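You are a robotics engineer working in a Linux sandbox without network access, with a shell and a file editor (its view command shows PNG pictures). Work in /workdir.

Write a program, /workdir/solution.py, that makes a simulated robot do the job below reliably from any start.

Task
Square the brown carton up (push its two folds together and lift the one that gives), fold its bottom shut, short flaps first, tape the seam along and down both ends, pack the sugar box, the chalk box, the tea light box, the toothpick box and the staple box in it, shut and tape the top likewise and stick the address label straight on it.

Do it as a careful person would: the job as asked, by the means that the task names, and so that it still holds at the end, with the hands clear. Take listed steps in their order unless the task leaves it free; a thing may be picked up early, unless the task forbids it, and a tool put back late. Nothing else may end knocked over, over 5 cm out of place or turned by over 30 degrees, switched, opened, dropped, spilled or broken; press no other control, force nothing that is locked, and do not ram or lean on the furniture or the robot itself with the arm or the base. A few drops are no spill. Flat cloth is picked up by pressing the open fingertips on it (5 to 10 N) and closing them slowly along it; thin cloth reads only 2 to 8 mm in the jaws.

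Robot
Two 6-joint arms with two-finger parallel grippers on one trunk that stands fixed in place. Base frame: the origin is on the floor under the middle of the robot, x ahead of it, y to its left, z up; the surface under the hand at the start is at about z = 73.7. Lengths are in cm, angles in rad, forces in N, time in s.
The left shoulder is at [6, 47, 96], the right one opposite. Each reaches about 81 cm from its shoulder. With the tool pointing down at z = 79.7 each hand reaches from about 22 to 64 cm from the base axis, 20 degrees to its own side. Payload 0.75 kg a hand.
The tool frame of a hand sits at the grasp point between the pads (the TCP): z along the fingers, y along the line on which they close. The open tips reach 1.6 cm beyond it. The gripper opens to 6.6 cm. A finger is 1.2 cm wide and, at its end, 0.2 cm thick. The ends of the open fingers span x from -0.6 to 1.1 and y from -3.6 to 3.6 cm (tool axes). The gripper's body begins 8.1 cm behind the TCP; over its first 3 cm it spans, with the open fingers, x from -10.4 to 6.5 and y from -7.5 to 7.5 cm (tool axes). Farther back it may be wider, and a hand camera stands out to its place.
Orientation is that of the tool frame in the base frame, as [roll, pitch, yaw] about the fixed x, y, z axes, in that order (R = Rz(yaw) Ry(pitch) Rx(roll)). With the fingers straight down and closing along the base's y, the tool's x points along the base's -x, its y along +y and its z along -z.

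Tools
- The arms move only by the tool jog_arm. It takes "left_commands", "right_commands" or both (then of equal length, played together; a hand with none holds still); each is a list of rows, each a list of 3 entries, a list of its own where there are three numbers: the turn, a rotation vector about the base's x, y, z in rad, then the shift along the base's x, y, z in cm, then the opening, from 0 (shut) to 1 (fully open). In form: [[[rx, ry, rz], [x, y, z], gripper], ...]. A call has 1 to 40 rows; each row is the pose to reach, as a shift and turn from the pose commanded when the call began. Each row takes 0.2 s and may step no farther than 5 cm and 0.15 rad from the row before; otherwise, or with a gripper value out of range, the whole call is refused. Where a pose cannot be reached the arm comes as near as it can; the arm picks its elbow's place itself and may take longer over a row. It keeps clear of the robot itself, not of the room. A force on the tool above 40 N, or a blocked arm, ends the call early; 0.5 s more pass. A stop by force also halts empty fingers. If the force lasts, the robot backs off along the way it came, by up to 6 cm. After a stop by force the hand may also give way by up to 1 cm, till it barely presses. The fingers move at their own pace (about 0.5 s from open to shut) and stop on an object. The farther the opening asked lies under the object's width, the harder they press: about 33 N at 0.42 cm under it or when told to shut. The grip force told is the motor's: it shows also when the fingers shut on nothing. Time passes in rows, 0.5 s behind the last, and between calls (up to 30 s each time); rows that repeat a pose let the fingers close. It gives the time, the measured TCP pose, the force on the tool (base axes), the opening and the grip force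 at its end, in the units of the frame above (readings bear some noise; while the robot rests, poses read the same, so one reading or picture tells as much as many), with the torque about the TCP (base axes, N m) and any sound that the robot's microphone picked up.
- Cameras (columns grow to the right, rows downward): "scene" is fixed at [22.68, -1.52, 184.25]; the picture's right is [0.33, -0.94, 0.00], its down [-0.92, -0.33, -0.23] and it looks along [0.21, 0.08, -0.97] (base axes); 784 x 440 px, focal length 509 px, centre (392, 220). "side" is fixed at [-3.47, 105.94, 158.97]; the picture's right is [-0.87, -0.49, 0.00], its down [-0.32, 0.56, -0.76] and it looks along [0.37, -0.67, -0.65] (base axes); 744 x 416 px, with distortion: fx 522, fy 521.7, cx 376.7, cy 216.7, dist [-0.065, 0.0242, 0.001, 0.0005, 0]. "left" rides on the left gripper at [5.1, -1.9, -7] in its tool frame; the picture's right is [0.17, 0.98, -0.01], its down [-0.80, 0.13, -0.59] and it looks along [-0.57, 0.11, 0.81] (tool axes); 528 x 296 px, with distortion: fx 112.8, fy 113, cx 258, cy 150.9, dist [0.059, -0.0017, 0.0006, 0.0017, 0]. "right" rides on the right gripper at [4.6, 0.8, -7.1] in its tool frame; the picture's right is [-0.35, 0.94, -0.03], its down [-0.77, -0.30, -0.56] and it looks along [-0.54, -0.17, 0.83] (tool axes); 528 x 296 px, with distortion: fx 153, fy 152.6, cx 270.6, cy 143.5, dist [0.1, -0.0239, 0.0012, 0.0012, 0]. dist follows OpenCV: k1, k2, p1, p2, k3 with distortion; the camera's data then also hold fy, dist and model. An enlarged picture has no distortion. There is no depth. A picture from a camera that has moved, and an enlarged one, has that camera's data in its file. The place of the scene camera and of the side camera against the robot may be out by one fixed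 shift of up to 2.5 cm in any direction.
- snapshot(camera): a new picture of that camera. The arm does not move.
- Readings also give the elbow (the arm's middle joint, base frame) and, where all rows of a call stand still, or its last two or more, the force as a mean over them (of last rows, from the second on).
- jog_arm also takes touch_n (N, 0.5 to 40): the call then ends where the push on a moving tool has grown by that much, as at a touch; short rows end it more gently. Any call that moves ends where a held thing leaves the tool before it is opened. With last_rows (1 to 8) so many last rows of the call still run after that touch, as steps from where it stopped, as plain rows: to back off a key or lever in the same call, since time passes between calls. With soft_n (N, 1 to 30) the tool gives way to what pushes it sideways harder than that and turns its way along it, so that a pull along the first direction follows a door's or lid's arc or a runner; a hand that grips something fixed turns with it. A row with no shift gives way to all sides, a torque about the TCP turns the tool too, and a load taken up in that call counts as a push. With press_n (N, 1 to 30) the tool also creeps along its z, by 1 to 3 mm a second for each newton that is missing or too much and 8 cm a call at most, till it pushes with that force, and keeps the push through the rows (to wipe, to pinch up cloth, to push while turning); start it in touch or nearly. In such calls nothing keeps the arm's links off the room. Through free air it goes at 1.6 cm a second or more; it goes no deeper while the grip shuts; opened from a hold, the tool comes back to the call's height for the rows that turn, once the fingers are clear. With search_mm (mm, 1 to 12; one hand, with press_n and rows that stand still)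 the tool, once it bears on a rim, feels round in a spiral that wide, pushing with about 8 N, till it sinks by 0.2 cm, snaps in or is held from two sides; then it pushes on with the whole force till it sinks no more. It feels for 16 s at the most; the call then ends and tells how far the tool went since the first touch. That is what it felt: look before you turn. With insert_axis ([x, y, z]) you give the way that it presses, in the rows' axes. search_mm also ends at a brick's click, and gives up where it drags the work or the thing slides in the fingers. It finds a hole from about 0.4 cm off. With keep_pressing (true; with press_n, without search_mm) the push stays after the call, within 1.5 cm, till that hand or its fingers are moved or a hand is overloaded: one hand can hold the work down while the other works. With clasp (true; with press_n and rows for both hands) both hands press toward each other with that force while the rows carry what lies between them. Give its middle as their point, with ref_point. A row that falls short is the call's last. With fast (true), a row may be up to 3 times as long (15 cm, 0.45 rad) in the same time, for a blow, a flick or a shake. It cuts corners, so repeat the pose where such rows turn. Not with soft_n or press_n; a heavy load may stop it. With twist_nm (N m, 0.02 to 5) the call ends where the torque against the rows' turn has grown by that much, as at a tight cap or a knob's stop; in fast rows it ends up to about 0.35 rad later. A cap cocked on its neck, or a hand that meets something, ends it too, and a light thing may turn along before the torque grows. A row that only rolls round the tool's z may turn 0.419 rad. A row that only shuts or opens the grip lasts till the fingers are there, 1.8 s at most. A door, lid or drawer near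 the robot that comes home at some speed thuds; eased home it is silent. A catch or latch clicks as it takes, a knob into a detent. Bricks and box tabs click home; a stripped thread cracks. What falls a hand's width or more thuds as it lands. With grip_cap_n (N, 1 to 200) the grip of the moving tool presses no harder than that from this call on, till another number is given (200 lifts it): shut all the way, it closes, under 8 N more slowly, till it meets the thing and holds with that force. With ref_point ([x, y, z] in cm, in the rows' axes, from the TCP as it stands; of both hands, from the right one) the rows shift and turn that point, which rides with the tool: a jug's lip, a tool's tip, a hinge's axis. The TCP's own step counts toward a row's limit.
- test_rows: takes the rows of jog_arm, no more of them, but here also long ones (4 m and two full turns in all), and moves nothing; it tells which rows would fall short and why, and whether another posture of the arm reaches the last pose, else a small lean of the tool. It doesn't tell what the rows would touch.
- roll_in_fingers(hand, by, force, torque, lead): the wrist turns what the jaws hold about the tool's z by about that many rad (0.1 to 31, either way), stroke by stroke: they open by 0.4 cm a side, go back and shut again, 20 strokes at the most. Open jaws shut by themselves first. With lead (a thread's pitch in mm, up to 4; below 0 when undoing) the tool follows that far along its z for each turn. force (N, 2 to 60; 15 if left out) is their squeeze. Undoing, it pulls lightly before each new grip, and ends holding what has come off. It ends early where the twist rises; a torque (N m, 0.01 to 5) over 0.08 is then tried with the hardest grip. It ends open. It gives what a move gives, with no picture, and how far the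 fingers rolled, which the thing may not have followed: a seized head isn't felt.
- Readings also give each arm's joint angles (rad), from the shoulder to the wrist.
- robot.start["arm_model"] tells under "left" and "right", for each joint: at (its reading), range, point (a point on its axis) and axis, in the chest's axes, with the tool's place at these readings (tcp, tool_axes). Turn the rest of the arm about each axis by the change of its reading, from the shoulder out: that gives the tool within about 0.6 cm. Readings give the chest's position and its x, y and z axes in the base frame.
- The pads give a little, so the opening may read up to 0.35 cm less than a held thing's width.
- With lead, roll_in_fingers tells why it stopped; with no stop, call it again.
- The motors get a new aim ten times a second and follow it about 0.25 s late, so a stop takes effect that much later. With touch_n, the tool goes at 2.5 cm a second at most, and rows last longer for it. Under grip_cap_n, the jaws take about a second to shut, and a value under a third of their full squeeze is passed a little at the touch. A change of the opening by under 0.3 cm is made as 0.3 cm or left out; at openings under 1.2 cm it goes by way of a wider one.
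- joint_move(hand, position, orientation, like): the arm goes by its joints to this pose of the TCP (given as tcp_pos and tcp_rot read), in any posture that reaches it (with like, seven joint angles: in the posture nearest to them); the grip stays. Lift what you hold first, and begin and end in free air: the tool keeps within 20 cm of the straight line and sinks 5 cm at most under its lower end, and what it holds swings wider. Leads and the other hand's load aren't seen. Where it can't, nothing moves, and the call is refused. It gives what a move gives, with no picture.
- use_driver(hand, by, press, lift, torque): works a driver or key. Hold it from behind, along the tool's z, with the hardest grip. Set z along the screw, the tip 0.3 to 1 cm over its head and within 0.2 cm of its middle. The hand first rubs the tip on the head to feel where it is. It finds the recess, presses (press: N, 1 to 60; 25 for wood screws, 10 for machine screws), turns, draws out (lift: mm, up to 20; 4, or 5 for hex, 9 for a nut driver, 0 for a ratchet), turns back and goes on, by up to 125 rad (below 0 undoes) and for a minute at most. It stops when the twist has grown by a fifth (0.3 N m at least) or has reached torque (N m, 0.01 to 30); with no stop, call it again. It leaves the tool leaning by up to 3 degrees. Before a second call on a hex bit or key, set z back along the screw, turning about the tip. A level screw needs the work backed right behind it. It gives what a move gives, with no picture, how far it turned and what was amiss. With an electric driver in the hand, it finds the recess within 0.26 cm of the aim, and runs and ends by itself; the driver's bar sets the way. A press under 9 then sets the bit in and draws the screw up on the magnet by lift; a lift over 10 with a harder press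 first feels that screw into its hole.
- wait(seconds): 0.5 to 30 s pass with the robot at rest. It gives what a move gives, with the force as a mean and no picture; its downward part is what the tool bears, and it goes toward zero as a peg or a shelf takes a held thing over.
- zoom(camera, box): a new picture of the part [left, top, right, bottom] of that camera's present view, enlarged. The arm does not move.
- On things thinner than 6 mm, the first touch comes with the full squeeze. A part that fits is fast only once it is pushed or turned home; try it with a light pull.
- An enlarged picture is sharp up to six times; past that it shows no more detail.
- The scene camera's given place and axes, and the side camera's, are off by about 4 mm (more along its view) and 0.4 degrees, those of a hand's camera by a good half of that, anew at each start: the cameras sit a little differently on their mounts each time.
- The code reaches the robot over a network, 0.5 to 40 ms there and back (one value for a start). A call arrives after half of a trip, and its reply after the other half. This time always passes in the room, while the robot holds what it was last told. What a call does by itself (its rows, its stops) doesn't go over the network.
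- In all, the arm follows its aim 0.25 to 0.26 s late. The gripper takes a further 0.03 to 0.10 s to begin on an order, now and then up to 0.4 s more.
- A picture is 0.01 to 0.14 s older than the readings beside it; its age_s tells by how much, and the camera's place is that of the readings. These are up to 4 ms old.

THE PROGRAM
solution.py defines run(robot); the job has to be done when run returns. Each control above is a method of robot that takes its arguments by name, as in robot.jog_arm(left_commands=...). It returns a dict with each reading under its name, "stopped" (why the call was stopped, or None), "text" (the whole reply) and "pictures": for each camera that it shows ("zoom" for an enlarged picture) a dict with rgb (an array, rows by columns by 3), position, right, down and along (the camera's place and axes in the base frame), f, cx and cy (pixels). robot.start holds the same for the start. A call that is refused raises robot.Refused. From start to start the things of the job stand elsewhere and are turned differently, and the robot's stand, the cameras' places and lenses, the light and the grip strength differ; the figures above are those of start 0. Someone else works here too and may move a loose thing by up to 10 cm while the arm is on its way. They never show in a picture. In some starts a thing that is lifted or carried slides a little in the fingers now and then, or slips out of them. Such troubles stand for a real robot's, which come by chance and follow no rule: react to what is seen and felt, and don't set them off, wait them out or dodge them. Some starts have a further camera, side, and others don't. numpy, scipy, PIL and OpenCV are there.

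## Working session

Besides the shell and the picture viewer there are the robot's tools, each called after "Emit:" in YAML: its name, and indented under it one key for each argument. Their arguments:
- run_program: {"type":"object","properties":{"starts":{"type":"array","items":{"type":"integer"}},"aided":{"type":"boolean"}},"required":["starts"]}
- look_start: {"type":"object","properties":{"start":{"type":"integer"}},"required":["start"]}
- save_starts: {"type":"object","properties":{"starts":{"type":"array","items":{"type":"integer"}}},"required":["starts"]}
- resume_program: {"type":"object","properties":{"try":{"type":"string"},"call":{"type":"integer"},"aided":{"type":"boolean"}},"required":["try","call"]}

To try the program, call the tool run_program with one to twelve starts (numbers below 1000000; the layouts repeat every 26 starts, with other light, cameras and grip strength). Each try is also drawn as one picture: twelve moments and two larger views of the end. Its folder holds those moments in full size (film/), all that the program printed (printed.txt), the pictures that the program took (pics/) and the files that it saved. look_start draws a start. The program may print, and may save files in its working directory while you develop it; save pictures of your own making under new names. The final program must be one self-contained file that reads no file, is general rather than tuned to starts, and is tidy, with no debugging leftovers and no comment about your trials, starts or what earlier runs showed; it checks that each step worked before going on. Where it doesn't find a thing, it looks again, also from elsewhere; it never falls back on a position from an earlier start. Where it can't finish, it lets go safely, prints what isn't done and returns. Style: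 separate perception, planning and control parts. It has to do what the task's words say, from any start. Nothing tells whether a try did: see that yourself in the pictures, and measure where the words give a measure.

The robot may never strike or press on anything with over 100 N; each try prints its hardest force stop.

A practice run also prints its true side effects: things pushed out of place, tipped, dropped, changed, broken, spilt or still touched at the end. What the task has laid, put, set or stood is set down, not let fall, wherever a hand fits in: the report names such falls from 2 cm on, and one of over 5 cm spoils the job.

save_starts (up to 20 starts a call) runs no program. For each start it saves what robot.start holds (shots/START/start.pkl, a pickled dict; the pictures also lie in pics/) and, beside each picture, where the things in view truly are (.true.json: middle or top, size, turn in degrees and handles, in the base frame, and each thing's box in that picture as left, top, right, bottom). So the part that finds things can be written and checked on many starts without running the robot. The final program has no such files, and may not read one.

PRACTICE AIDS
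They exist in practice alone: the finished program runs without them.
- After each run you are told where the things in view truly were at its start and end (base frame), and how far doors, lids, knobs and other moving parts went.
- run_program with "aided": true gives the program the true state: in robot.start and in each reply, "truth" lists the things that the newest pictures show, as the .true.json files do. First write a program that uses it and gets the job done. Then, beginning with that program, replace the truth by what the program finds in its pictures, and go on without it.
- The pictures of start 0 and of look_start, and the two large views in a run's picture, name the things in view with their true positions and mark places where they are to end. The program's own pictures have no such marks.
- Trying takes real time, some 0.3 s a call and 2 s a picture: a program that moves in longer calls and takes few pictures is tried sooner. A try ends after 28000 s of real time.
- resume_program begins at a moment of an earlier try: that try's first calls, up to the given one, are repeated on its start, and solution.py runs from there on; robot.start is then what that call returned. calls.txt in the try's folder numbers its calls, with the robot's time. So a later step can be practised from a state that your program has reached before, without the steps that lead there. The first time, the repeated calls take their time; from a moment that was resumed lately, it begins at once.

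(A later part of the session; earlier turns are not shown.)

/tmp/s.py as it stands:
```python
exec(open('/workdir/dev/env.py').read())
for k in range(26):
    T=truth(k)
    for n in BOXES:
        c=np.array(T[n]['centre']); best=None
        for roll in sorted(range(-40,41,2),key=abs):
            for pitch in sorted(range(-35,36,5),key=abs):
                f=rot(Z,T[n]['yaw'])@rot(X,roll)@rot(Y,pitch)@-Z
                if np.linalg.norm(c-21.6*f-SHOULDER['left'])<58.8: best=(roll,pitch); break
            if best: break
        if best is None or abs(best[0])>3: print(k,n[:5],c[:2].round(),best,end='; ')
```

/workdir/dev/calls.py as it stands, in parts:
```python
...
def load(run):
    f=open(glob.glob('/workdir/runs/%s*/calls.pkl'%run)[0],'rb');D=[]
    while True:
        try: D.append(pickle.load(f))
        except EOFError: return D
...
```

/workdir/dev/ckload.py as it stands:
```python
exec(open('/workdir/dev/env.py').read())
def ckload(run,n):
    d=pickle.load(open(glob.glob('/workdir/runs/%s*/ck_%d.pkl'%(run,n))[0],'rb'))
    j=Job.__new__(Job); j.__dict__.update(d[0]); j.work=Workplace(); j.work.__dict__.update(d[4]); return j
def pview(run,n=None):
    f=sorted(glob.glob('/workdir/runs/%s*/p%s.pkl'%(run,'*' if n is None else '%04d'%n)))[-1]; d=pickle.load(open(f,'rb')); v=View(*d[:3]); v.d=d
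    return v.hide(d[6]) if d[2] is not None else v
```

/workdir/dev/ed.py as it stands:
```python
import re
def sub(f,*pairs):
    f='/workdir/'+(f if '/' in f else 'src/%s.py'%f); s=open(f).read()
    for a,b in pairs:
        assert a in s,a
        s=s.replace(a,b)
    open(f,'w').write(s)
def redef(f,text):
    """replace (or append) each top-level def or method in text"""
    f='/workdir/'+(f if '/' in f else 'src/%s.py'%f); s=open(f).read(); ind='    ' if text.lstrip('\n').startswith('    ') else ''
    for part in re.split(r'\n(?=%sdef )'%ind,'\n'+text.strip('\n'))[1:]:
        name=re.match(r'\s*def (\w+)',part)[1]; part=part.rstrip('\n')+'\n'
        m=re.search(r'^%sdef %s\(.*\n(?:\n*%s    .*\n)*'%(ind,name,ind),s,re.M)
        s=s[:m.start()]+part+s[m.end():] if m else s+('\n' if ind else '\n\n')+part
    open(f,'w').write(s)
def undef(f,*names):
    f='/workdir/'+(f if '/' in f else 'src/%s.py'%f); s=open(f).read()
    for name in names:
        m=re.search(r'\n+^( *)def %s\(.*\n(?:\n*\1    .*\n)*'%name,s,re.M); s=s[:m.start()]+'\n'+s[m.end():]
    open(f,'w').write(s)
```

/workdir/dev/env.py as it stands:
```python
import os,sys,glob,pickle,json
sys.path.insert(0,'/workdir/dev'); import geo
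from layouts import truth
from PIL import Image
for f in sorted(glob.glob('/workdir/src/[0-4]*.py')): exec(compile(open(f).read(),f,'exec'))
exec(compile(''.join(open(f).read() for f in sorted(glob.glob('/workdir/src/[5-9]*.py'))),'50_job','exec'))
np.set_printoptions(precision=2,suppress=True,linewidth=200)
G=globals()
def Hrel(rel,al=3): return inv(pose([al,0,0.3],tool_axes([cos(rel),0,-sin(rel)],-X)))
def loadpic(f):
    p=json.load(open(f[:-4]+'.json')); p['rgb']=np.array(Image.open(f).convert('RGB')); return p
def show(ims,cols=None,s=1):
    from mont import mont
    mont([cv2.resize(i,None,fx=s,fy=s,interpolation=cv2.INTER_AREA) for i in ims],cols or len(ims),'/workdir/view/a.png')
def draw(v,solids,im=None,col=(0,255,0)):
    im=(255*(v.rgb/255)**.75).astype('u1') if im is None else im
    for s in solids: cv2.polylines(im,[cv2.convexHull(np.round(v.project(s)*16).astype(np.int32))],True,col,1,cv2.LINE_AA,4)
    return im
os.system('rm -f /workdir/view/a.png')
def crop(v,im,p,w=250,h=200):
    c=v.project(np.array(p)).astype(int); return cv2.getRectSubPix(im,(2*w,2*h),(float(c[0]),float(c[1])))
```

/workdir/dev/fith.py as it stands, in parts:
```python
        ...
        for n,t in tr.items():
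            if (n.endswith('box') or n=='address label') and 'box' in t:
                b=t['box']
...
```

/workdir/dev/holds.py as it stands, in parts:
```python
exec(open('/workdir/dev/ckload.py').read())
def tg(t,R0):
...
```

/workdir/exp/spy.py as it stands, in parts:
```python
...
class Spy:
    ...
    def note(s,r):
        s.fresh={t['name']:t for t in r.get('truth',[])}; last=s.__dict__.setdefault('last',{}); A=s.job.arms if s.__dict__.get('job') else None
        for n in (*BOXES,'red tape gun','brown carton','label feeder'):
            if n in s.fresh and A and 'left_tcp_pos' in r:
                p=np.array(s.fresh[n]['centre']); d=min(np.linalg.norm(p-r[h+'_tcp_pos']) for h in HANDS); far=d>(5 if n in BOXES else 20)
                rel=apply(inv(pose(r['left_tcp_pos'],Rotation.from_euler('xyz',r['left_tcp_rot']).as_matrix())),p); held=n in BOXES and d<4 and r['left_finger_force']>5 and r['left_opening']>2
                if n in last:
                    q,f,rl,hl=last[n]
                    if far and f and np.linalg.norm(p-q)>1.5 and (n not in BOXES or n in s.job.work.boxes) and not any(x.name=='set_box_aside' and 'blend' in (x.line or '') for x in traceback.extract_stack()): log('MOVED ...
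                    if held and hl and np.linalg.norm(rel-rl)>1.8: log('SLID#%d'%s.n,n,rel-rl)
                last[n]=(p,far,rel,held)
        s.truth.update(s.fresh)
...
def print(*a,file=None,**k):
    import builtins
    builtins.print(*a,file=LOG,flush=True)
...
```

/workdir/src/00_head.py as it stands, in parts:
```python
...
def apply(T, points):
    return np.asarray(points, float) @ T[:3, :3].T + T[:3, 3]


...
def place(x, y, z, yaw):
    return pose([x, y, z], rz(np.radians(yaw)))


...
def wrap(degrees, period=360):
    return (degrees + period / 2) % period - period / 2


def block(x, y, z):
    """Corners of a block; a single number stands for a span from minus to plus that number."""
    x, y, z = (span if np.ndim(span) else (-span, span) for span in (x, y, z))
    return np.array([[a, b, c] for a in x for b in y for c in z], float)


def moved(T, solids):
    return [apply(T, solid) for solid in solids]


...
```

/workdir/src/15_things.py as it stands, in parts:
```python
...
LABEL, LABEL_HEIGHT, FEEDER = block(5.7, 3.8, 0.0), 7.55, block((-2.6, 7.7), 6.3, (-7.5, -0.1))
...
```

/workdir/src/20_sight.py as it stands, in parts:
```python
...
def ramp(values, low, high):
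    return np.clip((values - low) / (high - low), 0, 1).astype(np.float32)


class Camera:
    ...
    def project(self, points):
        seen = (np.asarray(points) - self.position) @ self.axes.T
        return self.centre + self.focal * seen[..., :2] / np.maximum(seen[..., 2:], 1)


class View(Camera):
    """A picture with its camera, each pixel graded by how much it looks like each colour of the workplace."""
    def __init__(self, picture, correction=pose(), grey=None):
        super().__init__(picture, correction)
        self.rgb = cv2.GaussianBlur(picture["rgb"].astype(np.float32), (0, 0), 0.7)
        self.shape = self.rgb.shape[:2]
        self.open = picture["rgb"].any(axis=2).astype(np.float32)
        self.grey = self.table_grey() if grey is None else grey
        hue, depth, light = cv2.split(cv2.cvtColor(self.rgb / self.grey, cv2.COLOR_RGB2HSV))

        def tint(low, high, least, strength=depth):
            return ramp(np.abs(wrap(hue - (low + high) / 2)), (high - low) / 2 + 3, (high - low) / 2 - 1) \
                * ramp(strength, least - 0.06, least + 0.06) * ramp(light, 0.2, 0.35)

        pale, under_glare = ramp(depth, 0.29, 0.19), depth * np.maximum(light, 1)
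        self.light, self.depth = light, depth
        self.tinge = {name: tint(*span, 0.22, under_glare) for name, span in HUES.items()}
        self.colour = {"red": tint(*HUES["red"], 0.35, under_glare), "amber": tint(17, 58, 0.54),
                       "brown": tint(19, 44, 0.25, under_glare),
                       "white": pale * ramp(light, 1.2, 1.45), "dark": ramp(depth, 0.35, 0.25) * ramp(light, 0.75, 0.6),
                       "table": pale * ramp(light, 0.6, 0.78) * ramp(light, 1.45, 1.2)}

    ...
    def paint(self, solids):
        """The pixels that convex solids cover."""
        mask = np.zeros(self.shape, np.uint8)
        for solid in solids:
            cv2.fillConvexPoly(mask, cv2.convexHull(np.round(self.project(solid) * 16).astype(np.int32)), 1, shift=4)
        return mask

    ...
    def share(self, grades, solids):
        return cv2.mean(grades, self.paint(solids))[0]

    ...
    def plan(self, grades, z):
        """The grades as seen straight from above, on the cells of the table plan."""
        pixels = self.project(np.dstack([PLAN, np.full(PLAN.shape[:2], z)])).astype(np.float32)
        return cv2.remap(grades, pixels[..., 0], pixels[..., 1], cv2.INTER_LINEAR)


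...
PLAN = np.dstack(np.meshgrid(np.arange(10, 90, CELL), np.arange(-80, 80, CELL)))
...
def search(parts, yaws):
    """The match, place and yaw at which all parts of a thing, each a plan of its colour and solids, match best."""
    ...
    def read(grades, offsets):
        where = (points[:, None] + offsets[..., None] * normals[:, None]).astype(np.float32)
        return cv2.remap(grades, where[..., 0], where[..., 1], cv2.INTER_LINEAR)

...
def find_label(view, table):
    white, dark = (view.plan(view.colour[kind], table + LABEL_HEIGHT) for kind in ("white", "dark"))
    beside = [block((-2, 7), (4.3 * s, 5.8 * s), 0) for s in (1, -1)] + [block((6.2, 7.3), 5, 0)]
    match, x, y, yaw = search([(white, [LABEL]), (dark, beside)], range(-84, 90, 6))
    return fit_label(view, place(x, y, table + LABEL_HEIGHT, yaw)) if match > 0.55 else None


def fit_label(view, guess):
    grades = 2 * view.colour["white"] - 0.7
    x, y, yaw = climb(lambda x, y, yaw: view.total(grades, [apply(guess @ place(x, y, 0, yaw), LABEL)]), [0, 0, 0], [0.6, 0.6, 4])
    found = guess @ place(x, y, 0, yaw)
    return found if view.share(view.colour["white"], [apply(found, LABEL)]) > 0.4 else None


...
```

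View /workdir/view/a.png

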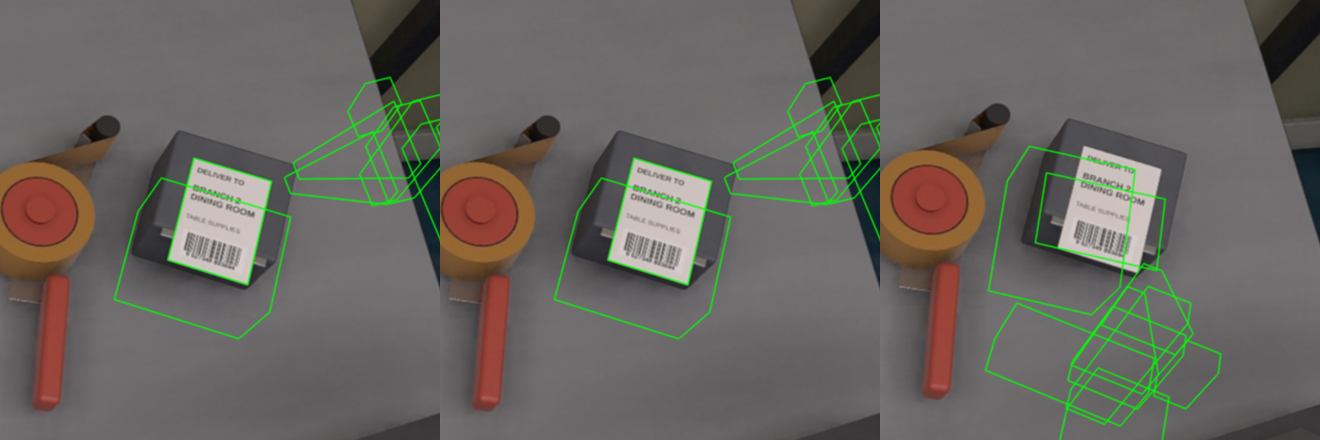

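```bash
cd /workdir && grep -n '"dark"' src/*.py; grep -n "find_label\|work.label\b\|work.feeder\|\.feeder" src/*.py; grep -n "def look_over_table" -A32 src/50_job.py; grep -n "def seek" -A22 src/50_job.py; ls runs | grep -c . ; ls -d runs/1[34]* | tr '\n' ' '
```

```text
src/20_sight.py:45:                       "white": pale * ramp(light, 1.2, 1.45), "dark": ramp(depth, 0.35, 0.25) * ramp(light, 0.75, 0.6),
src/20_sight.py:216:    grades, corners = 2 * own + np.maximum(1.5 * view.panels(BOXES[name][1]), view.colour["dark"]) - 1, box_corners(name)
src/20_sight.py:285:    red = 2 * view.colour["red"] + view.colour["dark"] - 1
src/20_sight.py:322:    white, dark = (view.plan(view.colour[kind], table + LABEL_HEIGHT) for kind in ("white", "dark"))
src/20_sight.py:321:def find_label(view, table):
src/30_plan.py:22:        self.table, self.top, self.sign, self.feeder, self.carton = None, None, [], [], []
src/30_plan.py:30:                     feeder=self.feeder, carton=self.carton, gun=[] if self.gun is None else moved(self.gun, GUN_BLOCKS))
src/33_plan_label.py:24:        taking, laying = peeling(work.label, grip), [raised(backed(carton @ LABEL_PLACE @ level, back), 1.4) for back in (0, 4)]
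src/33_plan_label.py:26:                and min(clearance(taking, 0.0, blocks + body), clearance(laying, 0.0, blocks + work.feeder)) > room:
src/33_plan_label.py:33:    poses = sliding(work, "right", carton, goal)[1:-1:3] + peeling(work.label, label_grips(work, goal)[0])[1:3]
src/50_job.py:122:        work.label = self.seek("label", lambda view: find_label(view, work.table))
src/50_job.py:123:        work.feeder = moved(work.label, [FEEDER, LABEL_END])
src/50_job.py:126:        others = self.overview.paint([apply(T, box_corners(name) * 1.2) for name, T in work.boxes.items()] + work.feeder)
src/56_job_label.py:8:        work.label = self.seek("label", lambda view: find_label(view, work.table))
src/56_job_label.py:10:        path, arms.gap["right"] = peeling(work.label, grip), 3.0
84:    def look_over_table(self):
85-        self.park()
86-        self.overview = self.sight.look([block((22, 86), (-72, 66), (74, 78))], 0, 0.1)
87-        return self.overview
88-
89-    def views(self):
90-        yield self.overview
91-        yield self.look_over_table()
92-        for hand, y in product(HANDS, (45, 15)):
93-            self.travel(**{hand: [pose([38, SIDE[hand] * y, 104], DOWN)]})
94-            view = self.sight.from_hand(hand)
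95-            self.park()
96-            yield view
97-
98-    def seek(self, name, find):
99-        """Finds a thing in the latest overview, else in a new one, else from the hands."""
100-        return first((T for T in map(find, self.views()) if T is not None), f"the {name} is nowhere to be seen")
101-
102-    def spot_box(self, name, view):
103-        work = self.work
104-        covered = view.plan(view.paint(work.solids("table", "platform", "sign", *BOXES)), work.table + BOXES[name][0][2])
105-        return find_box(view, name, work.table, work.top > covered, name in self.handled)
106-
107-    def seek_boxes(self, names):
108-        self.work.boxes = {name: self.seek(name, partial(self.spot_box, name)) for name in names}
109-
110-    def locate_gun(self):
111-        self.look_over_table()
112-        self.work.gun = self.seek("tape gun", lambda view: find_gun(view, self.work.table))
113-        return self.work.gun
114-
115-    def survey(self):
116-        """Finds all things while the carton lies flat."""
98:    def seek(self, name, find):
99-        """Finds a thing in the latest overview, else in a new one, else from the hands."""
100-        return first((T for T in map(find, self.views()) if T is not None), f"the {name} is nowhere to be seen")
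101-
102-    def spot_box(self, name, view):
103-        work = self.work
104-        covered = view.plan(view.paint(work.solids("table", "platform", "sign", *BOXES)), work.table + BOXES[name][0][2])
105-        return find_box(view, name, work.table, work.top > covered, name in self.handled)
106-
107:    def seek_boxes(self, names):
108-        self.work.boxes = {name: self.seek(name, partial(self.spot_box, name)) for name in names}
109-
110-    def locate_gun(self):
111-        self.look_over_table()
112-        self.work.gun = self.seek("tape gun", lambda view: find_gun(view, self.work.table))
113-        return self.work.gun
114-
115-    def survey(self):
116-        """Finds all things while the carton lies flat."""
117-        work = self.work
118-        self.look_over_table()
119-        self.flat = self.seek("carton", lambda view: find_flat_carton(view, *((74, 3) if work.table is None else (work.table,))))
120-        work.table, work.carton = self.flat[2, 3], [apply(self.flat, FLAT_CARTON)]
121-        work.gun = self.seek("tape gun", lambda view: find_gun(view, work.table))
122-        work.label = self.seek("label", lambda view: find_label(view, work.table))
123-        work.feeder = moved(work.label, [FEEDER, LABEL_END])
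124-        work.top = find_table(self.overview, work.table, work.solids("table", "platform", "sign", *BOXES))
125-        self.seek_boxes(BOXES)
126-        others = self.overview.paint([apply(T, box_corners(name) * 1.2) for name, T in work.boxes.items()] + work.feeder)
127-        work.sign = find_sign(self.overview, work.table, work.top > self.overview.plan(others, work.table))
128-
129-    def flat_unmoved(self):
242
runs/130_start26 runs/130_start27 runs/130_start28 runs/130_start29 runs/130_start34 runs/130_start45 runs/130_start47 runs/130_start51 runs/131_start29 runs/132_start30 runs/132_start31 runs/132_start32 runs/132_start33 runs/132_start35 runs/132_start55 runs/132_start60 runs/132_start73 runs/138_start110 runs/138_start131 runs/138_start36 runs/138_start38 runs/138_start41 runs/138_start48 runs/138_start49 runs/138_start59 runs/138_start86 runs/138_start92 runs/139_start29 runs/139_start43 runs/139_start49 runs/139_start64 runs/139_start67 runs/139_start92 runs/140_start1000 runs/140_start1001 runs/140_start1002 runs/140_start1003 runs/140_start1004 runs/140_start1005 runs/140_start1006 runs/140_start1007 runs/140_start1008 runs/140_start49 runs/141_start1009 runs/141_start1010 runs/141_start1011 runs/141_start1012 runs/141_start1013 runs/141_start1014 runs/141_start1015 runs/141_start1016 runs/141_start1017 runs/141_start1018 
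```

```bash
cd /workdir && sed -n 135,150p src/20_sight.py; grep -n "class Sight" -A60 src/20_sight.py; cat > dev/labviews.py <<'E'
exec(open('/workdir/dev/ckload.py').read())
out=[]
for r in sorted(glob.glob('/workdir/runs/1[2-9]*_start*')):
    fs=[]
    for f in sorted(glob.glob(r+'/p*.pkl')):
        try: d=pickle.load(open(f,'rb'))
        except Exception: continue
        if d[2] is None or not d[3] or 'address label' not in d[3] or 'label feeder' not in d[3]: continue
        a,b=d[3]['address label'],d[3]['label feeder']
        if np.linalg.norm(np.subtract(a['centre'],b['centre'])[:2])>4: continue
        c=Camera(d[0],d[1]); p=c.project(np.array([[30,-60,74],[30,55,74],a['centre']]))
        h,w=d[0]['rgb'].shape[:2]
        if np.linalg.norm(p[0]-p[1])<1.3*w and 0<p[2,0]<w and 0<p[2,1]<h: fs.append(f)
    out+=sorted(set(fs[:1]+fs[-1:]))
json.dump(out,open('/workdir/dev/labviews.json','w')); print(len(out))
E
time python3 dev/labviews.py
```

```text
    for lap in range(rounds):
        simplex = np.vstack([np.zeros(len(best)), np.eye(len(best)) * (-0.5) ** lap])
        best = best + steps * optimize.minimize(lambda u: -score(*(best + u * steps)), simplex[0], method="Nelder-Mead",
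                                                options={"initial_simplex": simplex, "xatol": 0.03, "fatol": np.inf}).x
    return best


def trace(view, own, other, solids, reach):
    """Finds the edge between two grades along the outline of solids, within so many cm.

    Returns a function that tells, for the same solids placed elsewhere, by how many cm their outline misses it.
    """
    corners, first, samples, normals = np.vstack(solids), 0, [], []
    pixels, mask, each = view.project(corners), view.paint(solids), np.eye(len(corners))
    for solid in solids:
        hull = first + cv2.convexHull(view.project(solid).astype(np.float32), returnPoints=False)[:, 0]
374:class Sight:
375-    """Takes the pictures."""
376-
377-    def __init__(self, robot, arms):
378-        self.robot, self.arms, self.picture, self.correction = robot, arms, robot.start["pictures"]["scene"], pose()
379-        self.grey = View(self.picture).grey
380-        self.frames = both(lambda hand: [0, 0, *robot.start["pictures"][hand]["rgb"].shape[1::-1]])
381-
382-    def from_hand(self, hand):
383-        return View(self.robot.zoom(camera=hand, box=self.frames[hand])["pictures"]["zoom"], self.arms.camera_correction(hand))
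384-
385-    def look(self, points, margin=5.0, detail=0.12):
386-        """A scene view of the points and a margin, with so many cm to a pixel at most, pieced together if need be."""
387-        camera, size = Camera(self.picture, self.correction), np.array(self.picture["rgb"].shape[1::-1])
388-        points = np.vstack(points)
389-        per_cm, pixels = camera.focal / np.linalg.norm(points.mean(axis=0) - camera.position), camera.project(points)
390-        low = np.clip(pixels.min(axis=0) - margin * per_cm, 0, size - 20)
391-        high = np.clip(pixels.max(axis=0) + margin * per_cm, low + 20, size)
392-        scale = np.clip(max(1 / (per_cm * detail), np.min(size / (high - low + 5))), 1, 6)
393-        tile, extent = np.round(size / scale), tuple(np.ceil((high - low) * scale).astype(int).tolist())
394-        centre = (camera.centre + 0.5 - low) * scale
395-        whole = dict(self.picture, rgb=np.zeros((*extent[::-1], 3), np.uint8), f=camera.focal * scale, cx=centre[0], cy=centre[1])
396-        counts = np.ceil((high - low) / (tile - 3)).astype(int)
397-        for index in np.ndindex(*counts):
398-            corner = np.clip(np.round(low + (high - low) * (np.array(index) + 0.5) / counts - tile / 2), 0, size - tile)
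399-            part = self.robot.zoom(camera="scene", box=[int(edge) for edge in (*corner, *(corner + tile))])["pictures"]["zoom"]
400-            k = whole["f"] / part["f"]
401-            onto = [[k, 0, whole["cx"] - 0.5 - k * (part["cx"] - 0.5)], [0, k, whole["cy"] - 0.5 - k * (part["cy"] - 0.5)]]
402-            cv2.warpAffine(np.ascontiguousarray(part["rgb"]), np.array(onto), extent, whole["rgb"],
403-                           borderMode=cv2.BORDER_TRANSPARENT)
404-        return View(whole, self.correction, self.grey).hide(self.arms.solids())
142
real	0m6.905s
user	0m1.676s
sys	0m2.767s
```

```bash
cd /workdir && cat > dev/labstat.py <<'E'
exec(open('/workdir/dev/ckload.py').read())
rows=[]
for f in json.load(open('/workdir/dev/labviews.json')):
    d=pickle.load(open(f,'rb')); v=View(*d[:3]); a=d[3]['address label']; table=d[3]['label feeder']['foot_top_z'][0]
    T=place(*a['centre'],a['yaw']+90); T2=fit_label(v,T)
    if T2 is None: print('nofit',f); continue
    T=T2
    parts=[block((-2, 7), (4.3 * s, 5.8 * s), 0) for s in (1, -1)] + [block((6.2, 7.3), 5, 0)]
    m=lambda g,s:np.median(g[v.paint([apply(T,s)])>0])
    rows.append((max(m(v.light,p) for p in parts),m(v.light,block((10,13),5,0)),np.percentile(v.light[v.paint([apply(T,LABEL)])>0],60),v.share(v.colour['white'],[apply(T,LABEL)]),v.share(v.colour['dark'],moved(T,parts)),wrap(a['yaw']+90),f[14:-4]))
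rows.sort(reverse=True)
for r in rows[:14]+rows[-3:]: print(np.array(r[:-1]),r[-1])
A=np.array([r[:-1] for r in rows]); print(A.min(0),A.max(0),np.median(A,0))
rows.sort(key=lambda r:r[3])
for r in rows[:5]: print(np.array(r[:-1]),r[-1])
E
time python3 dev/labstat.py
```

```text
[  0.81   1.08   2.39   0.99   0.01 -18.  ] 140_start1005/p0291
[  0.81   1.08   2.39   0.99   0.01 -18.  ] 140_start1005/p0069
[ 0.78  0.97  2.45  0.98  0.06 49.  ] 125_start23/p0622
[ 0.78  0.95  2.45  0.99  0.05 49.  ] 125_start23/p0065
[ 0.75  0.98  2.38  0.96  0.12 11.  ] 138_start86/p0065
[ 0.75  0.87  2.38  0.96  0.12 11.  ] 138_start86/p0634
[ 0.74  0.97  2.58  0.99  0.22 12.  ] 124_start10/p0606
[  0.74   1.05   2.4    0.95   0.15 -10.  ] 125_start20/p0401
[  0.74   1.05   2.4    0.95   0.15 -10.  ] 125_start20/p0065
[  0.74   1.05   2.4    0.96   0.15 -10.  ] 128_start20/p0065
[ 0.74  0.97  2.58  0.99  0.22 12.  ] 128_start10/p0065
[ 0.74  0.97  2.58  0.99  0.22 12.  ] 124_start10/p0065
[  0.74   1.04   2.4    0.96   0.15 -10.  ] 128_start20/p0578
[ 0.73  0.83  2.58  0.99  0.23 12.  ] 128_start10/p0601
[ 0.51  0.86  1.84  0.81  0.98 11.  ] 132_start60/p0670
[ 0.49  0.97  1.84  0.89  0.99 -3.  ] 120_start2/p0227
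[ 0.49  0.97  1.84  0.89  0.99 -3.  ] 120_start2/p0299
[  0.49   0.61   1.73   0.81   0.01 -47.  ] [ 0.81  1.26  2.58  0.99  1.   49.  ] [0.63 0.99 2.12 0.92 0.85 0.  ]
[ 0.51  0.86  1.84  0.81  0.98 11.  ] 132_start60/p0670
[ 0.51  0.95  1.85  0.81  0.98 11.  ] 132_start60/p0072
[0.55 0.95 1.82 0.82 0.99 9.  ] 125_start25/p0070
[0.55 0.95 1.82 0.82 0.99 9.  ] 125_start25/p0433
[0.54 0.95 1.82 0.82 0.99 9.  ] 128_start25/p0070
real	0m26.452s
user	0m23.323s
sys	0m0.464s
```

```bash
cd /workdir && cat > dev/labstat2.py <<'E'
exec(open('/workdir/dev/ckload.py').read())
rows=[]
for f in json.load(open('/workdir/dev/labviews.json')):
    d=pickle.load(open(f,'rb')); v=View(*d[:3]); a=d[3]['address label']; table=d[3]['label feeder']['foot_top_z'][0]
    white=v.plan(v.colour['white'],table+LABEL_HEIGHT)
    dim=v.plan(ramp(v.depth,.35,.25)*ramp(v.light,1.35,.75)*v.open,table+LABEL_HEIGHT)
    sides=[block((-4,5),(4.4*s,5.6*s),0) for s in (1,-1)]+[block((6.3*s,7.3*s),3.5,0) for s in (1,-1)]
    def go(w): return search([(w,[LABEL])]*3+[(dim,sides[:3])]*1+[(1-white,[s]) for s in sides],range(-84,90,6))
    m,x,y,yaw=go(white)
    far=np.linalg.norm(PLAN-a['centre'][:2],axis=2)>9
    m2,x2,y2,_=go((white*far).astype('f4'))
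    rows.append((m,m2,np.hypot(x-a['centre'][0],y-a['centre'][1]),abs(wrap(yaw-a['yaw']-90)),x2,y2,f[14:-4]))
A=np.array([r[:-1] for r in rows]); print(A.min(0),A.max(0),np.median(A,0))
for k,s in ((0,1),(1,-1),(3,-1)):
    rows.sort(key=lambda r:s*r[k])
    for r in rows[:4]: print(np.array(r[:-1]),r[-1])
E
time python3 dev/labstat2.py
```

```text
Still running in the background as job /tmp/bash_jobs.1000/7c6e428d1a87 (pid 5745).
```

```bash
cat /tmp/bash_jobs.1000/7c6e428d1a87/std*
```

```text
real	12m32.626s
user	11m24.810s
sys	0m1.341s
[ 0.9   0.64  0.05  0.   60.25 -9.75] [ 0.99  0.77  1.48  3.   82.5  56.75] [ 0.95  0.73  0.56  1.   75.   22.38]
[ 0.9   0.65  0.52  0.   76.   21.25] 140_start1005/p0291
[ 0.9   0.64  0.52  0.   76.   21.25] 140_start1005/p0069
[ 0.91  0.73  0.67  1.   76.25 19.75] 132_start60/p0072
[ 0.91  0.74  0.67  1.   76.25 19.75] 132_start60/p0670
[ 0.94  0.77  0.05  2.   74.5  11.75] 124_start16/p0066
[ 0.91  0.76  0.68  3.   74.25 23.5 ] 125_start25/p0433
[ 0.91  0.76  0.68  3.   74.25 23.5 ] 125_start25/p0070
[ 0.91  0.76  0.68  3.   74.25 23.5 ] 128_start25/p0070
[ 0.91  0.76  0.68  3.   74.25 23.5 ] 125_start25/p0433
[ 0.91  0.76  0.68  3.   74.25 23.5 ] 125_start25/p0070
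[ 0.91  0.76  0.68  3.   74.25 23.5 ] 128_start25/p0070
[ 0.91  0.76  0.68  3.   74.25 23.5 ] 128_start25/p0606
```

```bash
cd /workdir && cat > /tmp/e.py <<'E'
exec(open('/workdir/dev/ed.py').read())
redef('20_sight','''def find_label(view, table):
    """The label on its feeder: white, with nothing white round it, and grey on all sides but the free end."""
    white, grey = (view.plan(grades, table + LABEL_HEIGHT) for grades in (view.colour["white"], view.colour["grey"] * view.open))
    sides = [block((-4, 5), (4.4 * s, 5.6 * s), 0) for s in (1, -1)] + [block((6.3 * s, 7.3 * s), 3.5, 0) for s in (1, -1)]
    match, x, y, yaw = search([(white, [LABEL])] * 3 + [(grey, sides[:3])] + [(1 - white, [side]) for side in sides],
                              range(-84, 90, 6))
    return fit_label(view, place(x, y, table + LABEL_HEIGHT, yaw)) if match > 0.8 else None
''')
sub('20_sight',('''"table": pale * ramp(light, 0.6, 0.78) * ramp(light, 1.45, 1.2)}''','''"grey": ramp(depth, 0.35, 0.25) * ramp(light, 1.35, 0.75),
                       "table": pale * ramp(light, 0.6, 0.78) * ramp(light, 1.45, 1.2)}'''))
E
python3 /tmp/e.py; cat src/40_arms.py
```

```text
# ====================================================================================================
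# Control
# ====================================================================================================


class FellShort(Halt):
    """An arm could not take a commanded pose."""


class Arms:
    """Moves the hands to absolute poses, allowing for the errors, sag, friction and softness of the joints."""

    def __init__(self, robot):
        self.robot, self.reading = robot, robot.start
        self.aim, self.sent, self.drag, self.push, self.adrift = {}, {}, {}, {}, both(lambda _: 0.0)
        self.base, self.zero, self.mount = both(lambda _: pose()), both(lambda _: np.zeros(6)), both(lambda _: pose())
        self.trim, self.gap = both(lambda _: np.zeros(6)), both(lambda _: FULL_OPENING)
        self.burden, self.contact = both(lambda _: (0.0, TIP)), both(lambda _: TIP)
        for hand in HANDS:
            self.restart(hand)

    def restart(self, hand):
        """Commands the pose that the hand has, so that rows count from a known pose again."""
        self.sent[hand] = T = raised(self.as_read(hand), 0.5)
        try:
            self.call("joint_move", hand=hand, position=T[:3, 3].tolist(), like=list(self.reading[hand + "_joint angles"]),
                      orientation=Rotation.from_matrix(T[:3, :3]).as_euler("xyz").tolist())
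        except Halt:
            self.sent[hand] = self.as_read(hand)
        self.aim[hand], self.adrift[hand] = self.pose(hand), 0.0
        self.drag[hand], self.trim[hand], self.push[hand] = np.zeros(6), np.zeros(6), np.zeros(3)

    def call(self, control, **arguments):
        try:
            self.reading = getattr(self.robot, control)(**arguments)
        except self.robot.Refused as refusal:
            raise Halt(f"the robot refused a move ({refusal})") from refusal
        if self.reading["stopped"]:
            raise Halt(self.reading["stopped"].split(";")[0])

    def rows_played(self, rows):
        """How many rows of the last call were played: one that falls short is the last. A hand may stray a little by that."""
        short = re.search(r"(left|right) hand out of reach.*?row (\d+).*?short by ([\d.]+) cm and ([\d.]+) rad",
                          self.reading["text"])
        if short:
            self.adrift[short[1]] += 0.1 + float(short[3]) + 8 * float(short[4])
            if self.adrift[short[1]] < 1.2:
                return int(short[2])
        if "out of reach" in self.reading["text"]:
            raise FellShort("an arm fell short of its pose")
        return rows

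    def as_read(self, hand):
        return pose(self.reading[hand + "_tcp_pos"], Rotation.from_euler("xyz", self.reading[hand + "_tcp_rot"]).as_matrix())

    def joints(self, hand):
        return np.delete(self.reading[hand + "_joint angles"], 2) * MIRROR[hand] + self.zero[hand]

    def pose(self, hand):
        return self.base[hand] @ forward(hand, self.joints(hand))[0]

    def own_pose(self, hand, T):
        """A pose as the arm itself reckons it, or the nearest one if it is a little too far."""
        own = inv(self.base[hand]) @ T
        span = apply(own, -HAND_LENGTH * Z) - SHOULDER[hand]
        return pose(-np.clip(np.linalg.norm(span) - 60.2, 0, 2) * unit(span)) @ own

    def solve(self, hand, T, near):
        q = inverse(hand, self.own_pose(hand, T), near)
        if q is None:
            raise Halt(f"the {hand} hand cannot reach {T[:3, 3].round()}")
        return q

    def tip(self, hand):
        return apply(self.pose(hand), TIP)

    def opening(self, hand):
        return self.reading[hand + "_opening"]

    def force(self, hand):
        return np.array(self.reading[hand + "_force"])

    def overshoot(self, hand):
        """How far the hand's point of contact is from where it is aimed."""
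        return apply(self.pose(hand), self.contact[hand]) - apply(self.aim[hand], self.contact[hand])

    def heard(self):
        return "".join(line for line in self.reading["text"].splitlines() if line.startswith("heard"))

    def camera_correction(self, hand):
        return self.pose(hand) @ self.mount[hand] @ inv(self.as_read(hand))

    def solids(self):
        return [apply(self.base[hand], solid) for hand in HANDS
                for solid in arm_solids(hand, self.joints(hand), self.opening(hand))]

    def commands(self, hand, path, pushes):
        """The poses to command so that the hand follows a path and pushes with the given forces."""
        poses, before = [], self.solve(hand, self.aim[hand], self.joints(hand))
        for T, push in zip(path, pushes):
            q = self.solve(hand, T, before)
            own, extra = joint_torques(hand, q, push, self.contact[hand], self.burden[hand])
            band = JOINT_DRAG + JOINT_DRAG_UNDER_LOAD * np.abs(own + extra)
            self.drag[hand] = np.clip(self.drag[hand] + 2 * (q - before), -band, band)
            sent = q - self.zero[hand] + JOINT_SAG * own + extra / JOINT_STIFFNESS + self.drag[hand] + self.trim[hand]
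            sent[4] = np.copysign(max(abs(sent[4]), 0.025), sent[4])  # a wrist that is quite straight has no definite roll
            poses.append(off_platform(forward(hand, sent)[0], round(max(self.gap[hand], self.opening(hand))), self.contact[hand]))
            before = q
        return poses

    def follow(self, **routes):
        """Moves each of the arms through a list of postures."""
        rows = max(map(len, routes.values()))
        for hand in routes:
            self.trim[hand] = np.zeros(6)
        self.play({hand: ([self.base[hand] @ forward(hand, route[min(row, len(route) - 1)])[0] for row in range(rows)],
                          [0 * Z] * rows) for hand, route in routes.items()}, {})

    def move(self, left=None, right=None, gap=None, push=None, speed=15.0, turn=32.0, hold=0, **options):
        """Moves the hands together through a pose or a list of poses each.

        gap gives new finger openings in cm, push the forces that the fingertips build up on the way, both by hand.
        """
        gap, push = gap or {}, push or {}
        goals = {hand: [T] if isinstance(T, np.ndarray) else list(T) for hand, T in zip(HANDS, (left, right)) if T is not None}
        legs = max(map(len, goals.values()), default=1)
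        for hand in (*gap, *push):
            goals.setdefault(hand, [self.aim[hand]] * legs)
        self.gap.update(gap)
        ramp = max([np.linalg.norm(push[hand] - self.push[hand]) / 3 for hand in push], default=0) / legs
        paths = {hand: [self.aim[hand]] for hand in goals}
        for leg in range(legs):
            ends = {hand: (paths[hand][-1], goals[hand][leg]) for hand in goals}
            rows = int(np.ceil(max(1, ramp, *(travel_time(A, B, speed, turn) / 0.2 - 1e-6 for A, B in ends.values()))))
            for hand, (A, B) in ends.items():
                paths[hand] += [blend(A, B, (row + 1) / rows) for row in range(rows)]
        plans = {}
        for hand, path in paths.items():
            pushes = list(np.linspace(self.push[hand], push.get(hand, self.push[hand]), len(path)))
            plans[hand] = (path[1:] + path[-1:] * hold, pushes[1:] + pushes[-1:] * hold)
        self.play(plans, options)

    def play(self, plans, options):
        """Sends each hand's path and pushes in as few calls as may be."""
        rows = [{hand: self.sent[hand] for hand in plans}]
        for poses in zip(*(self.commands(hand, *plan) for hand, plan in plans.items())):
            ends = {hand: (rows[-1][hand], T) for hand, T in zip(plans, poses)}
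            parts = int(max(travel_time(A, B, 4.8, 8.3) for A, B in ends.values())) + 1
            rows += [{hand: blend(A, B, (part + 1) / parts) for hand, (A, B) in ends.items()} for part in range(parts)]
        for hand, (path, pushes) in plans.items():
            self.aim[hand], self.sent[hand], self.push[hand] = path[-1], rows[-1][hand], pushes[-1]
        try:
            while len(rows) > 1:
                origin, *batch = rows[:41]
                self.call("jog_arm", **options, **{
                    hand + "_commands": [[rotvec(row[hand] @ inv(origin[hand])).tolist(),
                                          (row[hand] - origin[hand])[:3, 3].tolist(),
                                          float(np.clip(self.gap[hand] / FULL_OPENING, 0,
                                                        1))] for row in batch] for hand in plans})
                rows = rows[self.rows_played(len(batch)):]
        except Halt:
            for hand in plans:
                self.restart(hand)
            raise

    def go(self, hand, goal=None, gap=None, push=None, **options):
        """move for one hand."""
        self.move(**{hand: self.aim[hand] if goal is None else goal}, gap=None if gap is None else {hand: gap},
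                  push=None if push is None else {hand: np.asarray(push, float)}, **options)

    def shift(self, hand, by, **options):
        self.go(hand, pose(by) @ self.aim[hand], **options)

    def bear(self, hand, force, deepest=2.5):
        """Lowers a hand till it bears on something with a force. False if it finds nothing so near."""
        while deepest > 0 and self.force(hand)[2] < force - 1:
            step = np.clip(0.05 * (force - self.force(hand)[2]), 0.15, 0.35)
            self.shift(hand, -step * Z)
            deepest -= step
        return deepest > 0

    def draw_in(self, hand):
        """Bends the elbow of an arm that is stretched too far to lift its burden."""
        route = [self.joints(hand)]
        while shoulder_torque(hand, route[-1], self.burden[hand]) > LIFTING_TORQUE:
            route.append(route[-1] + [0, 0, 0.03, 0, 0, 0])
        if route[1:]:
            self.follow(**{hand: route})

    def settle(self, *hands, within=0.2, tries=3):
        """Corrects the commands of hands in free air till they read what is aimed at."""
        for _ in range(tries):
            off = [hand for hand in hands if np.linalg.norm(self.tip(hand) - apply(self.aim[hand], TIP)) > within]
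            if not off:
                return
            for hand in off:
                q = self.joints(hand)
                self.trim[hand] = self.trim[hand] + 0.8 * (self.solve(hand, self.aim[hand], q) - q)
            self.move(**{hand: self.aim[hand] for hand in off})
```

```bash
cd /workdir && sed -n 1,83p src/50_job.py; sed -n 128,400p src/50_job.py; cat src/58_job_run.py
```

```text
def check(condition, failure):
    if not condition:
        raise Halt(failure)


class Job:
    """The steps of the job."""

    def __init__(self, robot):
        self.arms, self.work = Arms(robot), Workplace()
        self.sight, self.overview = Sight(robot, self.arms), None
        self.flat = self.tube = self.carton = self.bench = self.gun_home = self.gun_hold = self.gun_seat = self.taken_at = None
        self.foot, self.far_flap, self.handled = LONG_HINGE + FLAP, 0, set()

    # Moving about, and recovering from a failed step

    def travel(self, load=(), tries=3, **paths):
        """Brings the hands through free air to the beginnings of their paths."""
        arms, blocks = self.arms, self.work.solids()
        for hand in set(HANDS) - set(paths):
            blocks = blocks + moved(arms.base[hand], arm_solids(hand, arms.joints(hand), arms.opening(hand)))
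        for hand in paths:
            if arms.adrift[hand]:
                arms.restart(hand)
        routes = {hand: route(hand, arms.solve(hand, arms.aim[hand], arms.joints(hand)), [arms.own_pose(hand, T) for T in path],
                              arms.gap[hand], moved(inv(arms.base[hand]), blocks), load) for hand, path in paths.items()}
        try:
            arms.follow(**routes)
        except FellShort:
            check(tries > 1, "an arm could not get to its place")
            self.travel(load, tries - 1, **paths)

    def park(self, *hands):
        away = {hand: [parked(hand)] for hand in hands or HANDS if apart(self.arms.aim[hand], parked(hand)) > 4}
        if away:
            self.travel(**away)

    def let_go(self):
        """Eases off, sets down what the hands carry and takes them out of the way."""
        arms = self.arms
        with suppress(Halt):
            arms.move(**both(arms.pose), push=both(lambda _: 0 * Z))
        for hand in HANDS:
            with suppress(Halt):
                self.withdraw(hand)
        with suppress(Halt):
            self.park()

    def withdraw(self, hand):
        arms, work = self.arms, self.work
        gun = hand == "right" and self.gun_hold is not None and self.holds_gun()
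        box = hand == "left" and arms.gap[hand] + 3 < arms.opening(hand)
        if not gun and not box:
            arms.burden[hand], arms.contact[hand] = (0.0, TIP), TIP
            if arms.opening(hand) > 0.08:  # shut on nothing, the fingers stay so: in opening, one could slip under something
                arms.go(hand, gap=min(arms.opening(hand) + 2, FULL_OPENING), hold=2)
        if apart(arms.aim[hand], parked(hand)) > 4:
            with suppress(Halt):
                arms.go(hand, way_out(hand, arms.aim[hand], 5.0, work.solids()), speed=6)
            arms.draw_in(hand)
        if gun:
            self.park("left")
            self.put_gun(bench_room(work))
        elif box:
            self.travel(left=[raised(self.taken_at, 4.5), self.taken_at], load=[block(5, 2.6, 3)])
            self.set_box_down(self.taken_at)

    def persist(self, step, look=None, tries=3):
        """Does a step. Where it fails, lets go, looks how things stand and begins it anew."""
        for _ in range(tries - 1):
            try:
                return step()
            except Halt as failure:
                print(f"Trying again: {failure}.")
                self.let_go()
                if look:
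                    look()
        return step()

    # Finding the things


    def flat_unmoved(self):
        now = fit_flat_carton(self.sight.look(self.work.carton), self.flat, 0.001)
        if now is not None and apart(now, self.flat) < 0.4:
            return True
        self.survey()
        return False

    def measure_arm(self, hand):
        looks, before = [], self.flat
        for T in viewpoints(hand, before[:3, 3], self.work.solids()):
            self.travel(**{hand: [T]})
            self.arms.call("wait", seconds=0.5)
            looks.append((self.arms.joints(hand), self.sight.from_hand(hand).hide([apply(self.work.gun, GUN_ROLL)], 2)))
        self.park()
        return fit_arm(hand, looks, before) if self.flat_unmoved() else None

    def find_carton(self, guess, shape, spread=()):
        """Looks at the opened carton, which should be near the guess and have this shape. None if it isn't so."""
        for margin in (7, 18):
            view = self.sight.look(moved(guess, shape(*[0] * len(spread))), margin)
            found = fit_carton(view, guess, shape, spread)
            if found and apart(found[0], guess) < margin - 2:
                self.work.carton = moved(found[0], shape(*found[1]))
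                return found
        return None

    def see_tube(self, guess, bottom_open=True):
        """Finds the carton that lies on a long wall, and checks that it is square."""
        def tube(shear):
            return moved(raised(lying(pose()), HALF_WIDTH * (cos(shear) - 1)), carton_panels(lower=bottom_open, shear=shear))

        self.work.carton = moved(guess, tube(0))
        self.park()
        found = self.find_carton(guess, tube, [10])
        check(found and abs(found[1][0]) < 20, "the carton does not lie square")
        self.tube = found[0]

    def expect_carton(self, carton, flaps):
        self.carton, self.work.carton = carton, moved(carton, carton_panels(flaps, self.foot > LID + 1))

    def see_carton(self, flaps):
        """Finds the upright carton, whose upper flaps should stand at about these angles, and returns their angles."""
        found = self.find_carton(self.carton, lambda shear, *more: carton_panels(np.add(flaps, more), self.foot > LID + 1, shear),
                                 [4] + [25] * 4)
        check(found, "the carton does not stand as it should")
        self.carton = found[0]
        return np.add(flaps, found[1][1:])

    # Handling the boxes

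    def take_box(self, name, **limits):
        """Grips a box with the left hand and lifts it. Returns the tool's pose in the box's frame."""
        arms, work = self.arms, self.work
        arms.gap["left"], hovering = FULL_OPENING, None
        for _ in range(4):
            grasp, hold = first(box_grasps(work, name, **limits), f"the {name} cannot be gripped where it lies now")
            if hovering is not None and travel_time(grasp, hovering, 1.5, 17) < 1:
                break
            self.travel(left=[backed(grasp, 6), grasp])
            arms.settle("left")
            hovering, view = grasp, self.sight.from_hand("left")
            sightings = (self.spot_box(name, view), fit_box(view, name, work.boxes[name]))
            work.boxes[name] = first((box for box in sightings if box is not None), f"the {name} is not where it was seen")
        for path in ([backed(grasp, 4), backed(grasp, 0.9)], grasp):
            arms.go("left", path, speed=6)
            check(arms.overshoot("left")[2] < 0.85, f"the fingers came down on something at the {name}")
        arms.go("left", gap=0, hold=4, grip_cap_n=14)
        self.taken_at = grasp
        self.handled.add(name)
        self.check_box(name)
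        arms.go("left", raised(grasp, 4.5), speed=8)
        self.check_box(name)
        return hold

    def check_box(self, name):
        check(min(abs(self.arms.opening("left") + 0.1 - across) for across in BOXES[name][0][1:]) < 0.45,
              f"the {name} is not between the fingers")

    def set_box_down(self, tool):
        self.arms.go("left", raised(tool, 0.1), speed=6)
        self.arms.go("left", gap=FULL_OPENING, hold=2)
        self.arms.go("left", backed(tool, 6), grip_cap_n=200)

    def draw_box(self, name):
        """Draws a box that cannot be gripped where it lies into better reach."""
        arms, near = self.arms, self.work.boxes[name][0, 3] < 32
        path, arms.gap["left"] = (dragging(self.work, name), 0.0) if near else (raking(self.work, name), 3.0)
        self.travel(left=path)
        arms.settle("left")
        if near:
            arms.go("left", path[1], speed=5)
            arms.go("left", push=-6 * Z)
            arms.bear("left", 7, 1.2)
            arms.go("left", path[2] @ inv(path[1]) @ arms.aim["left"], speed=3)
        arms.go("left", path[3:] if near else path[1:], push=0 * Z, speed=6)
        self.look_over_table()
        self.seek_boxes(self.work.boxes)

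    def set_box_aside(self, name, room):
        """Takes a box and sets it down on a free spot or, if it is out of reach, draws it nearer."""
        work = self.work
        holds = {pitch: hold for pitch in BOX_PITCHES for _, hold in islice(box_grasps(work, name, (pitch,)), 1)}
        if not holds:
            self.draw_box(name)
            return
        crowded = f"there is no free place for the {name}"
        pitch = first((pitch for pitch, hold in holds.items() if free_spot(work, name, hold, room) is not None), crowded)
        hold = self.take_box(name, pitches=sorted(BOX_PITCHES, key=lambda other: abs(other - pitch - 1))[:3])
        spot = free_spot(work, name, hold, room)
        check(spot is not None, crowded)
        self.travel(left=[raised(spot @ hold, 4.5), spot @ hold], load=[apply(inv(hold), box_corners(name))])
        self.check_box(name)
        self.set_box_down(spot @ hold)
        work.boxes[name] = spot

    def lay_flat(self, name, hold):
        """Sets down the held box, which stood on a long side, and tips it over."""
        arms, path = self.arms, tipping(self.work, name, hold)
        self.travel(left=[raised(path[0], 4.5), *path], load=[block(5, 2.6, 3)])
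        arms.go("left", raised(path[0], 0.1), speed=6)
        arms.go("left", gap=FULL_OPENING, hold=2)
        arms.go("left", path[1], speed=6)
        arms.go("left", gap=0, hold=4)
        arms.go("left", path[2:4], speed=4, turn=20)
        arms.go("left", gap=BOXES[name][0][2] + 1.5, hold=2)
        arms.go("left", path[4:], speed=4, grip_cap_n=200)

    # The steps of the job, in their order

    def calibrate(self):
        """Learns where the hands truly are, and where the scene camera is, from views of the flat carton."""
        arms = self.arms
        self.survey()
        for hand in HANDS:
            found = first((found for found in map(self.measure_arm, [hand] * 3) if found),
                          f"the {hand} arm could not be measured")
            arms.zero[hand], arms.base[hand], arms.mount[hand] = found
            arms.aim[hand] = arms.pose(hand)
        middle = pose(np.mean([SHOULDER[hand] - apply(arms.base[hand], SHOULDER[hand]) for hand in HANDS], axis=0))
        self.sight.correction, self.work.table = middle, self.work.table + middle[2, 3]
        for hand in HANDS:
            arms.base[hand], arms.aim[hand] = middle @ arms.base[hand], middle @ arms.aim[hand]
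        self.survey()
        self.gun_home = self.work.gun

    def square_up(self):
        def attempt():
            self.open_carton(next(heights))
            self.overbend()

        heights = cycle(((0.24, 0.8), (0.38, 0.9), (0.3, 0.68)))
        self.persist(attempt, self.survey, 8)

    def shut_bottom(self):
        self.stand_up("folding the bottom")
        self.fold_flaps(0)

    def tape_bottom(self):
        self.tape(lambda: bench_room(self.work))

    def fill(self):
        self.persist(self.lay_down, lambda: self.see_carton(SHUT))
        self.stand_up("packing")
        self.persist(self.splay_near_flap, lambda: self.see_carton((0, 0, -SPLAY / 2, 0)))
        self.centre_carton((0, 0, -SPLAY, 0))
        self.pack()

    def shut_top(self):
        self.see_carton((0, 0, -SPLAY, 0))
        self.bench = self.work.bench("folding the top", self.foot)
        self.fold_flaps(SPLAY)

    def tape_top(self):
        goal = self.work.bench("labelling", self.foot)
        self.tape(lambda: label_room(self.work, self.carton, goal))
        self.persist(lambda: self.slide_carton(goal, SHUT), lambda: self.see_carton(SHUT))

    def stick_label(self):
        hold = level = seen = None
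        for _ in range(5):
            if hold is None:
                level = self.persist(self.peel_label)
            elif (seen := self.lay_label(hold)) is not None:
                break
            hold = self.show_label(level)
        check(seen is not None, "the label did not stay on the carton")
        check(abs(wrap(heading(seen[:3, 0]) - heading(self.carton[:3, 1]))) < 5, "the label does not lie straight")

    def return_gun(self):
        """Brings the gun back to where it was at the start, unless it lies there."""
        for _ in range(5):
            if travel_time(self.locate_gun() @ GUN_MIDDLE, self.gun_home @ GUN_MIDDLE, 2.5, 12) < 1:
                return
            self.persist(lambda: self.slide_gun([self.gun_home]) or self.free_gun() or self.move_gun(), self.locate_gun)
        raise Halt("the tape gun is not back in its place")

    def tidy_up(self):
        if distance(apply(self.gun_home, lattice(GUN_BLOCKS, 2.5)), self.work.carton) < 4:
            aside = pose(6 * Y) @ self.carton
            self.persist(lambda: self.slide_carton(aside, SHUT), lambda: self.see_carton(SHUT))
        self.return_gun()


STEPS = {"find the things": Job.calibrate, "square the carton up": Job.square_up, "fold the bottom shut": Job.shut_bottom,
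         "tape the bottom": Job.tape_bottom, "pack the boxes": Job.fill, "fold the top shut": Job.shut_top,
         "tape the top": Job.tape_top, "stick the label on": Job.stick_label, "put the tape gun back": Job.tidy_up}


def run(robot):
    job, undone = Job(robot), list(STEPS)
    try:
        while undone:
            STEPS[undone[0]](job)
            undone.pop(0)
        print("The carton is packed, taped and labelled.")
    except Halt as failure:
        job.let_go()
        if job.gun_home is not None:
            with suppress(Halt):
                job.return_gun()
                undone.pop()
        print(f"Stopped: {failure}. Not done: {', '.join(undone) or 'nothing'}.")
```

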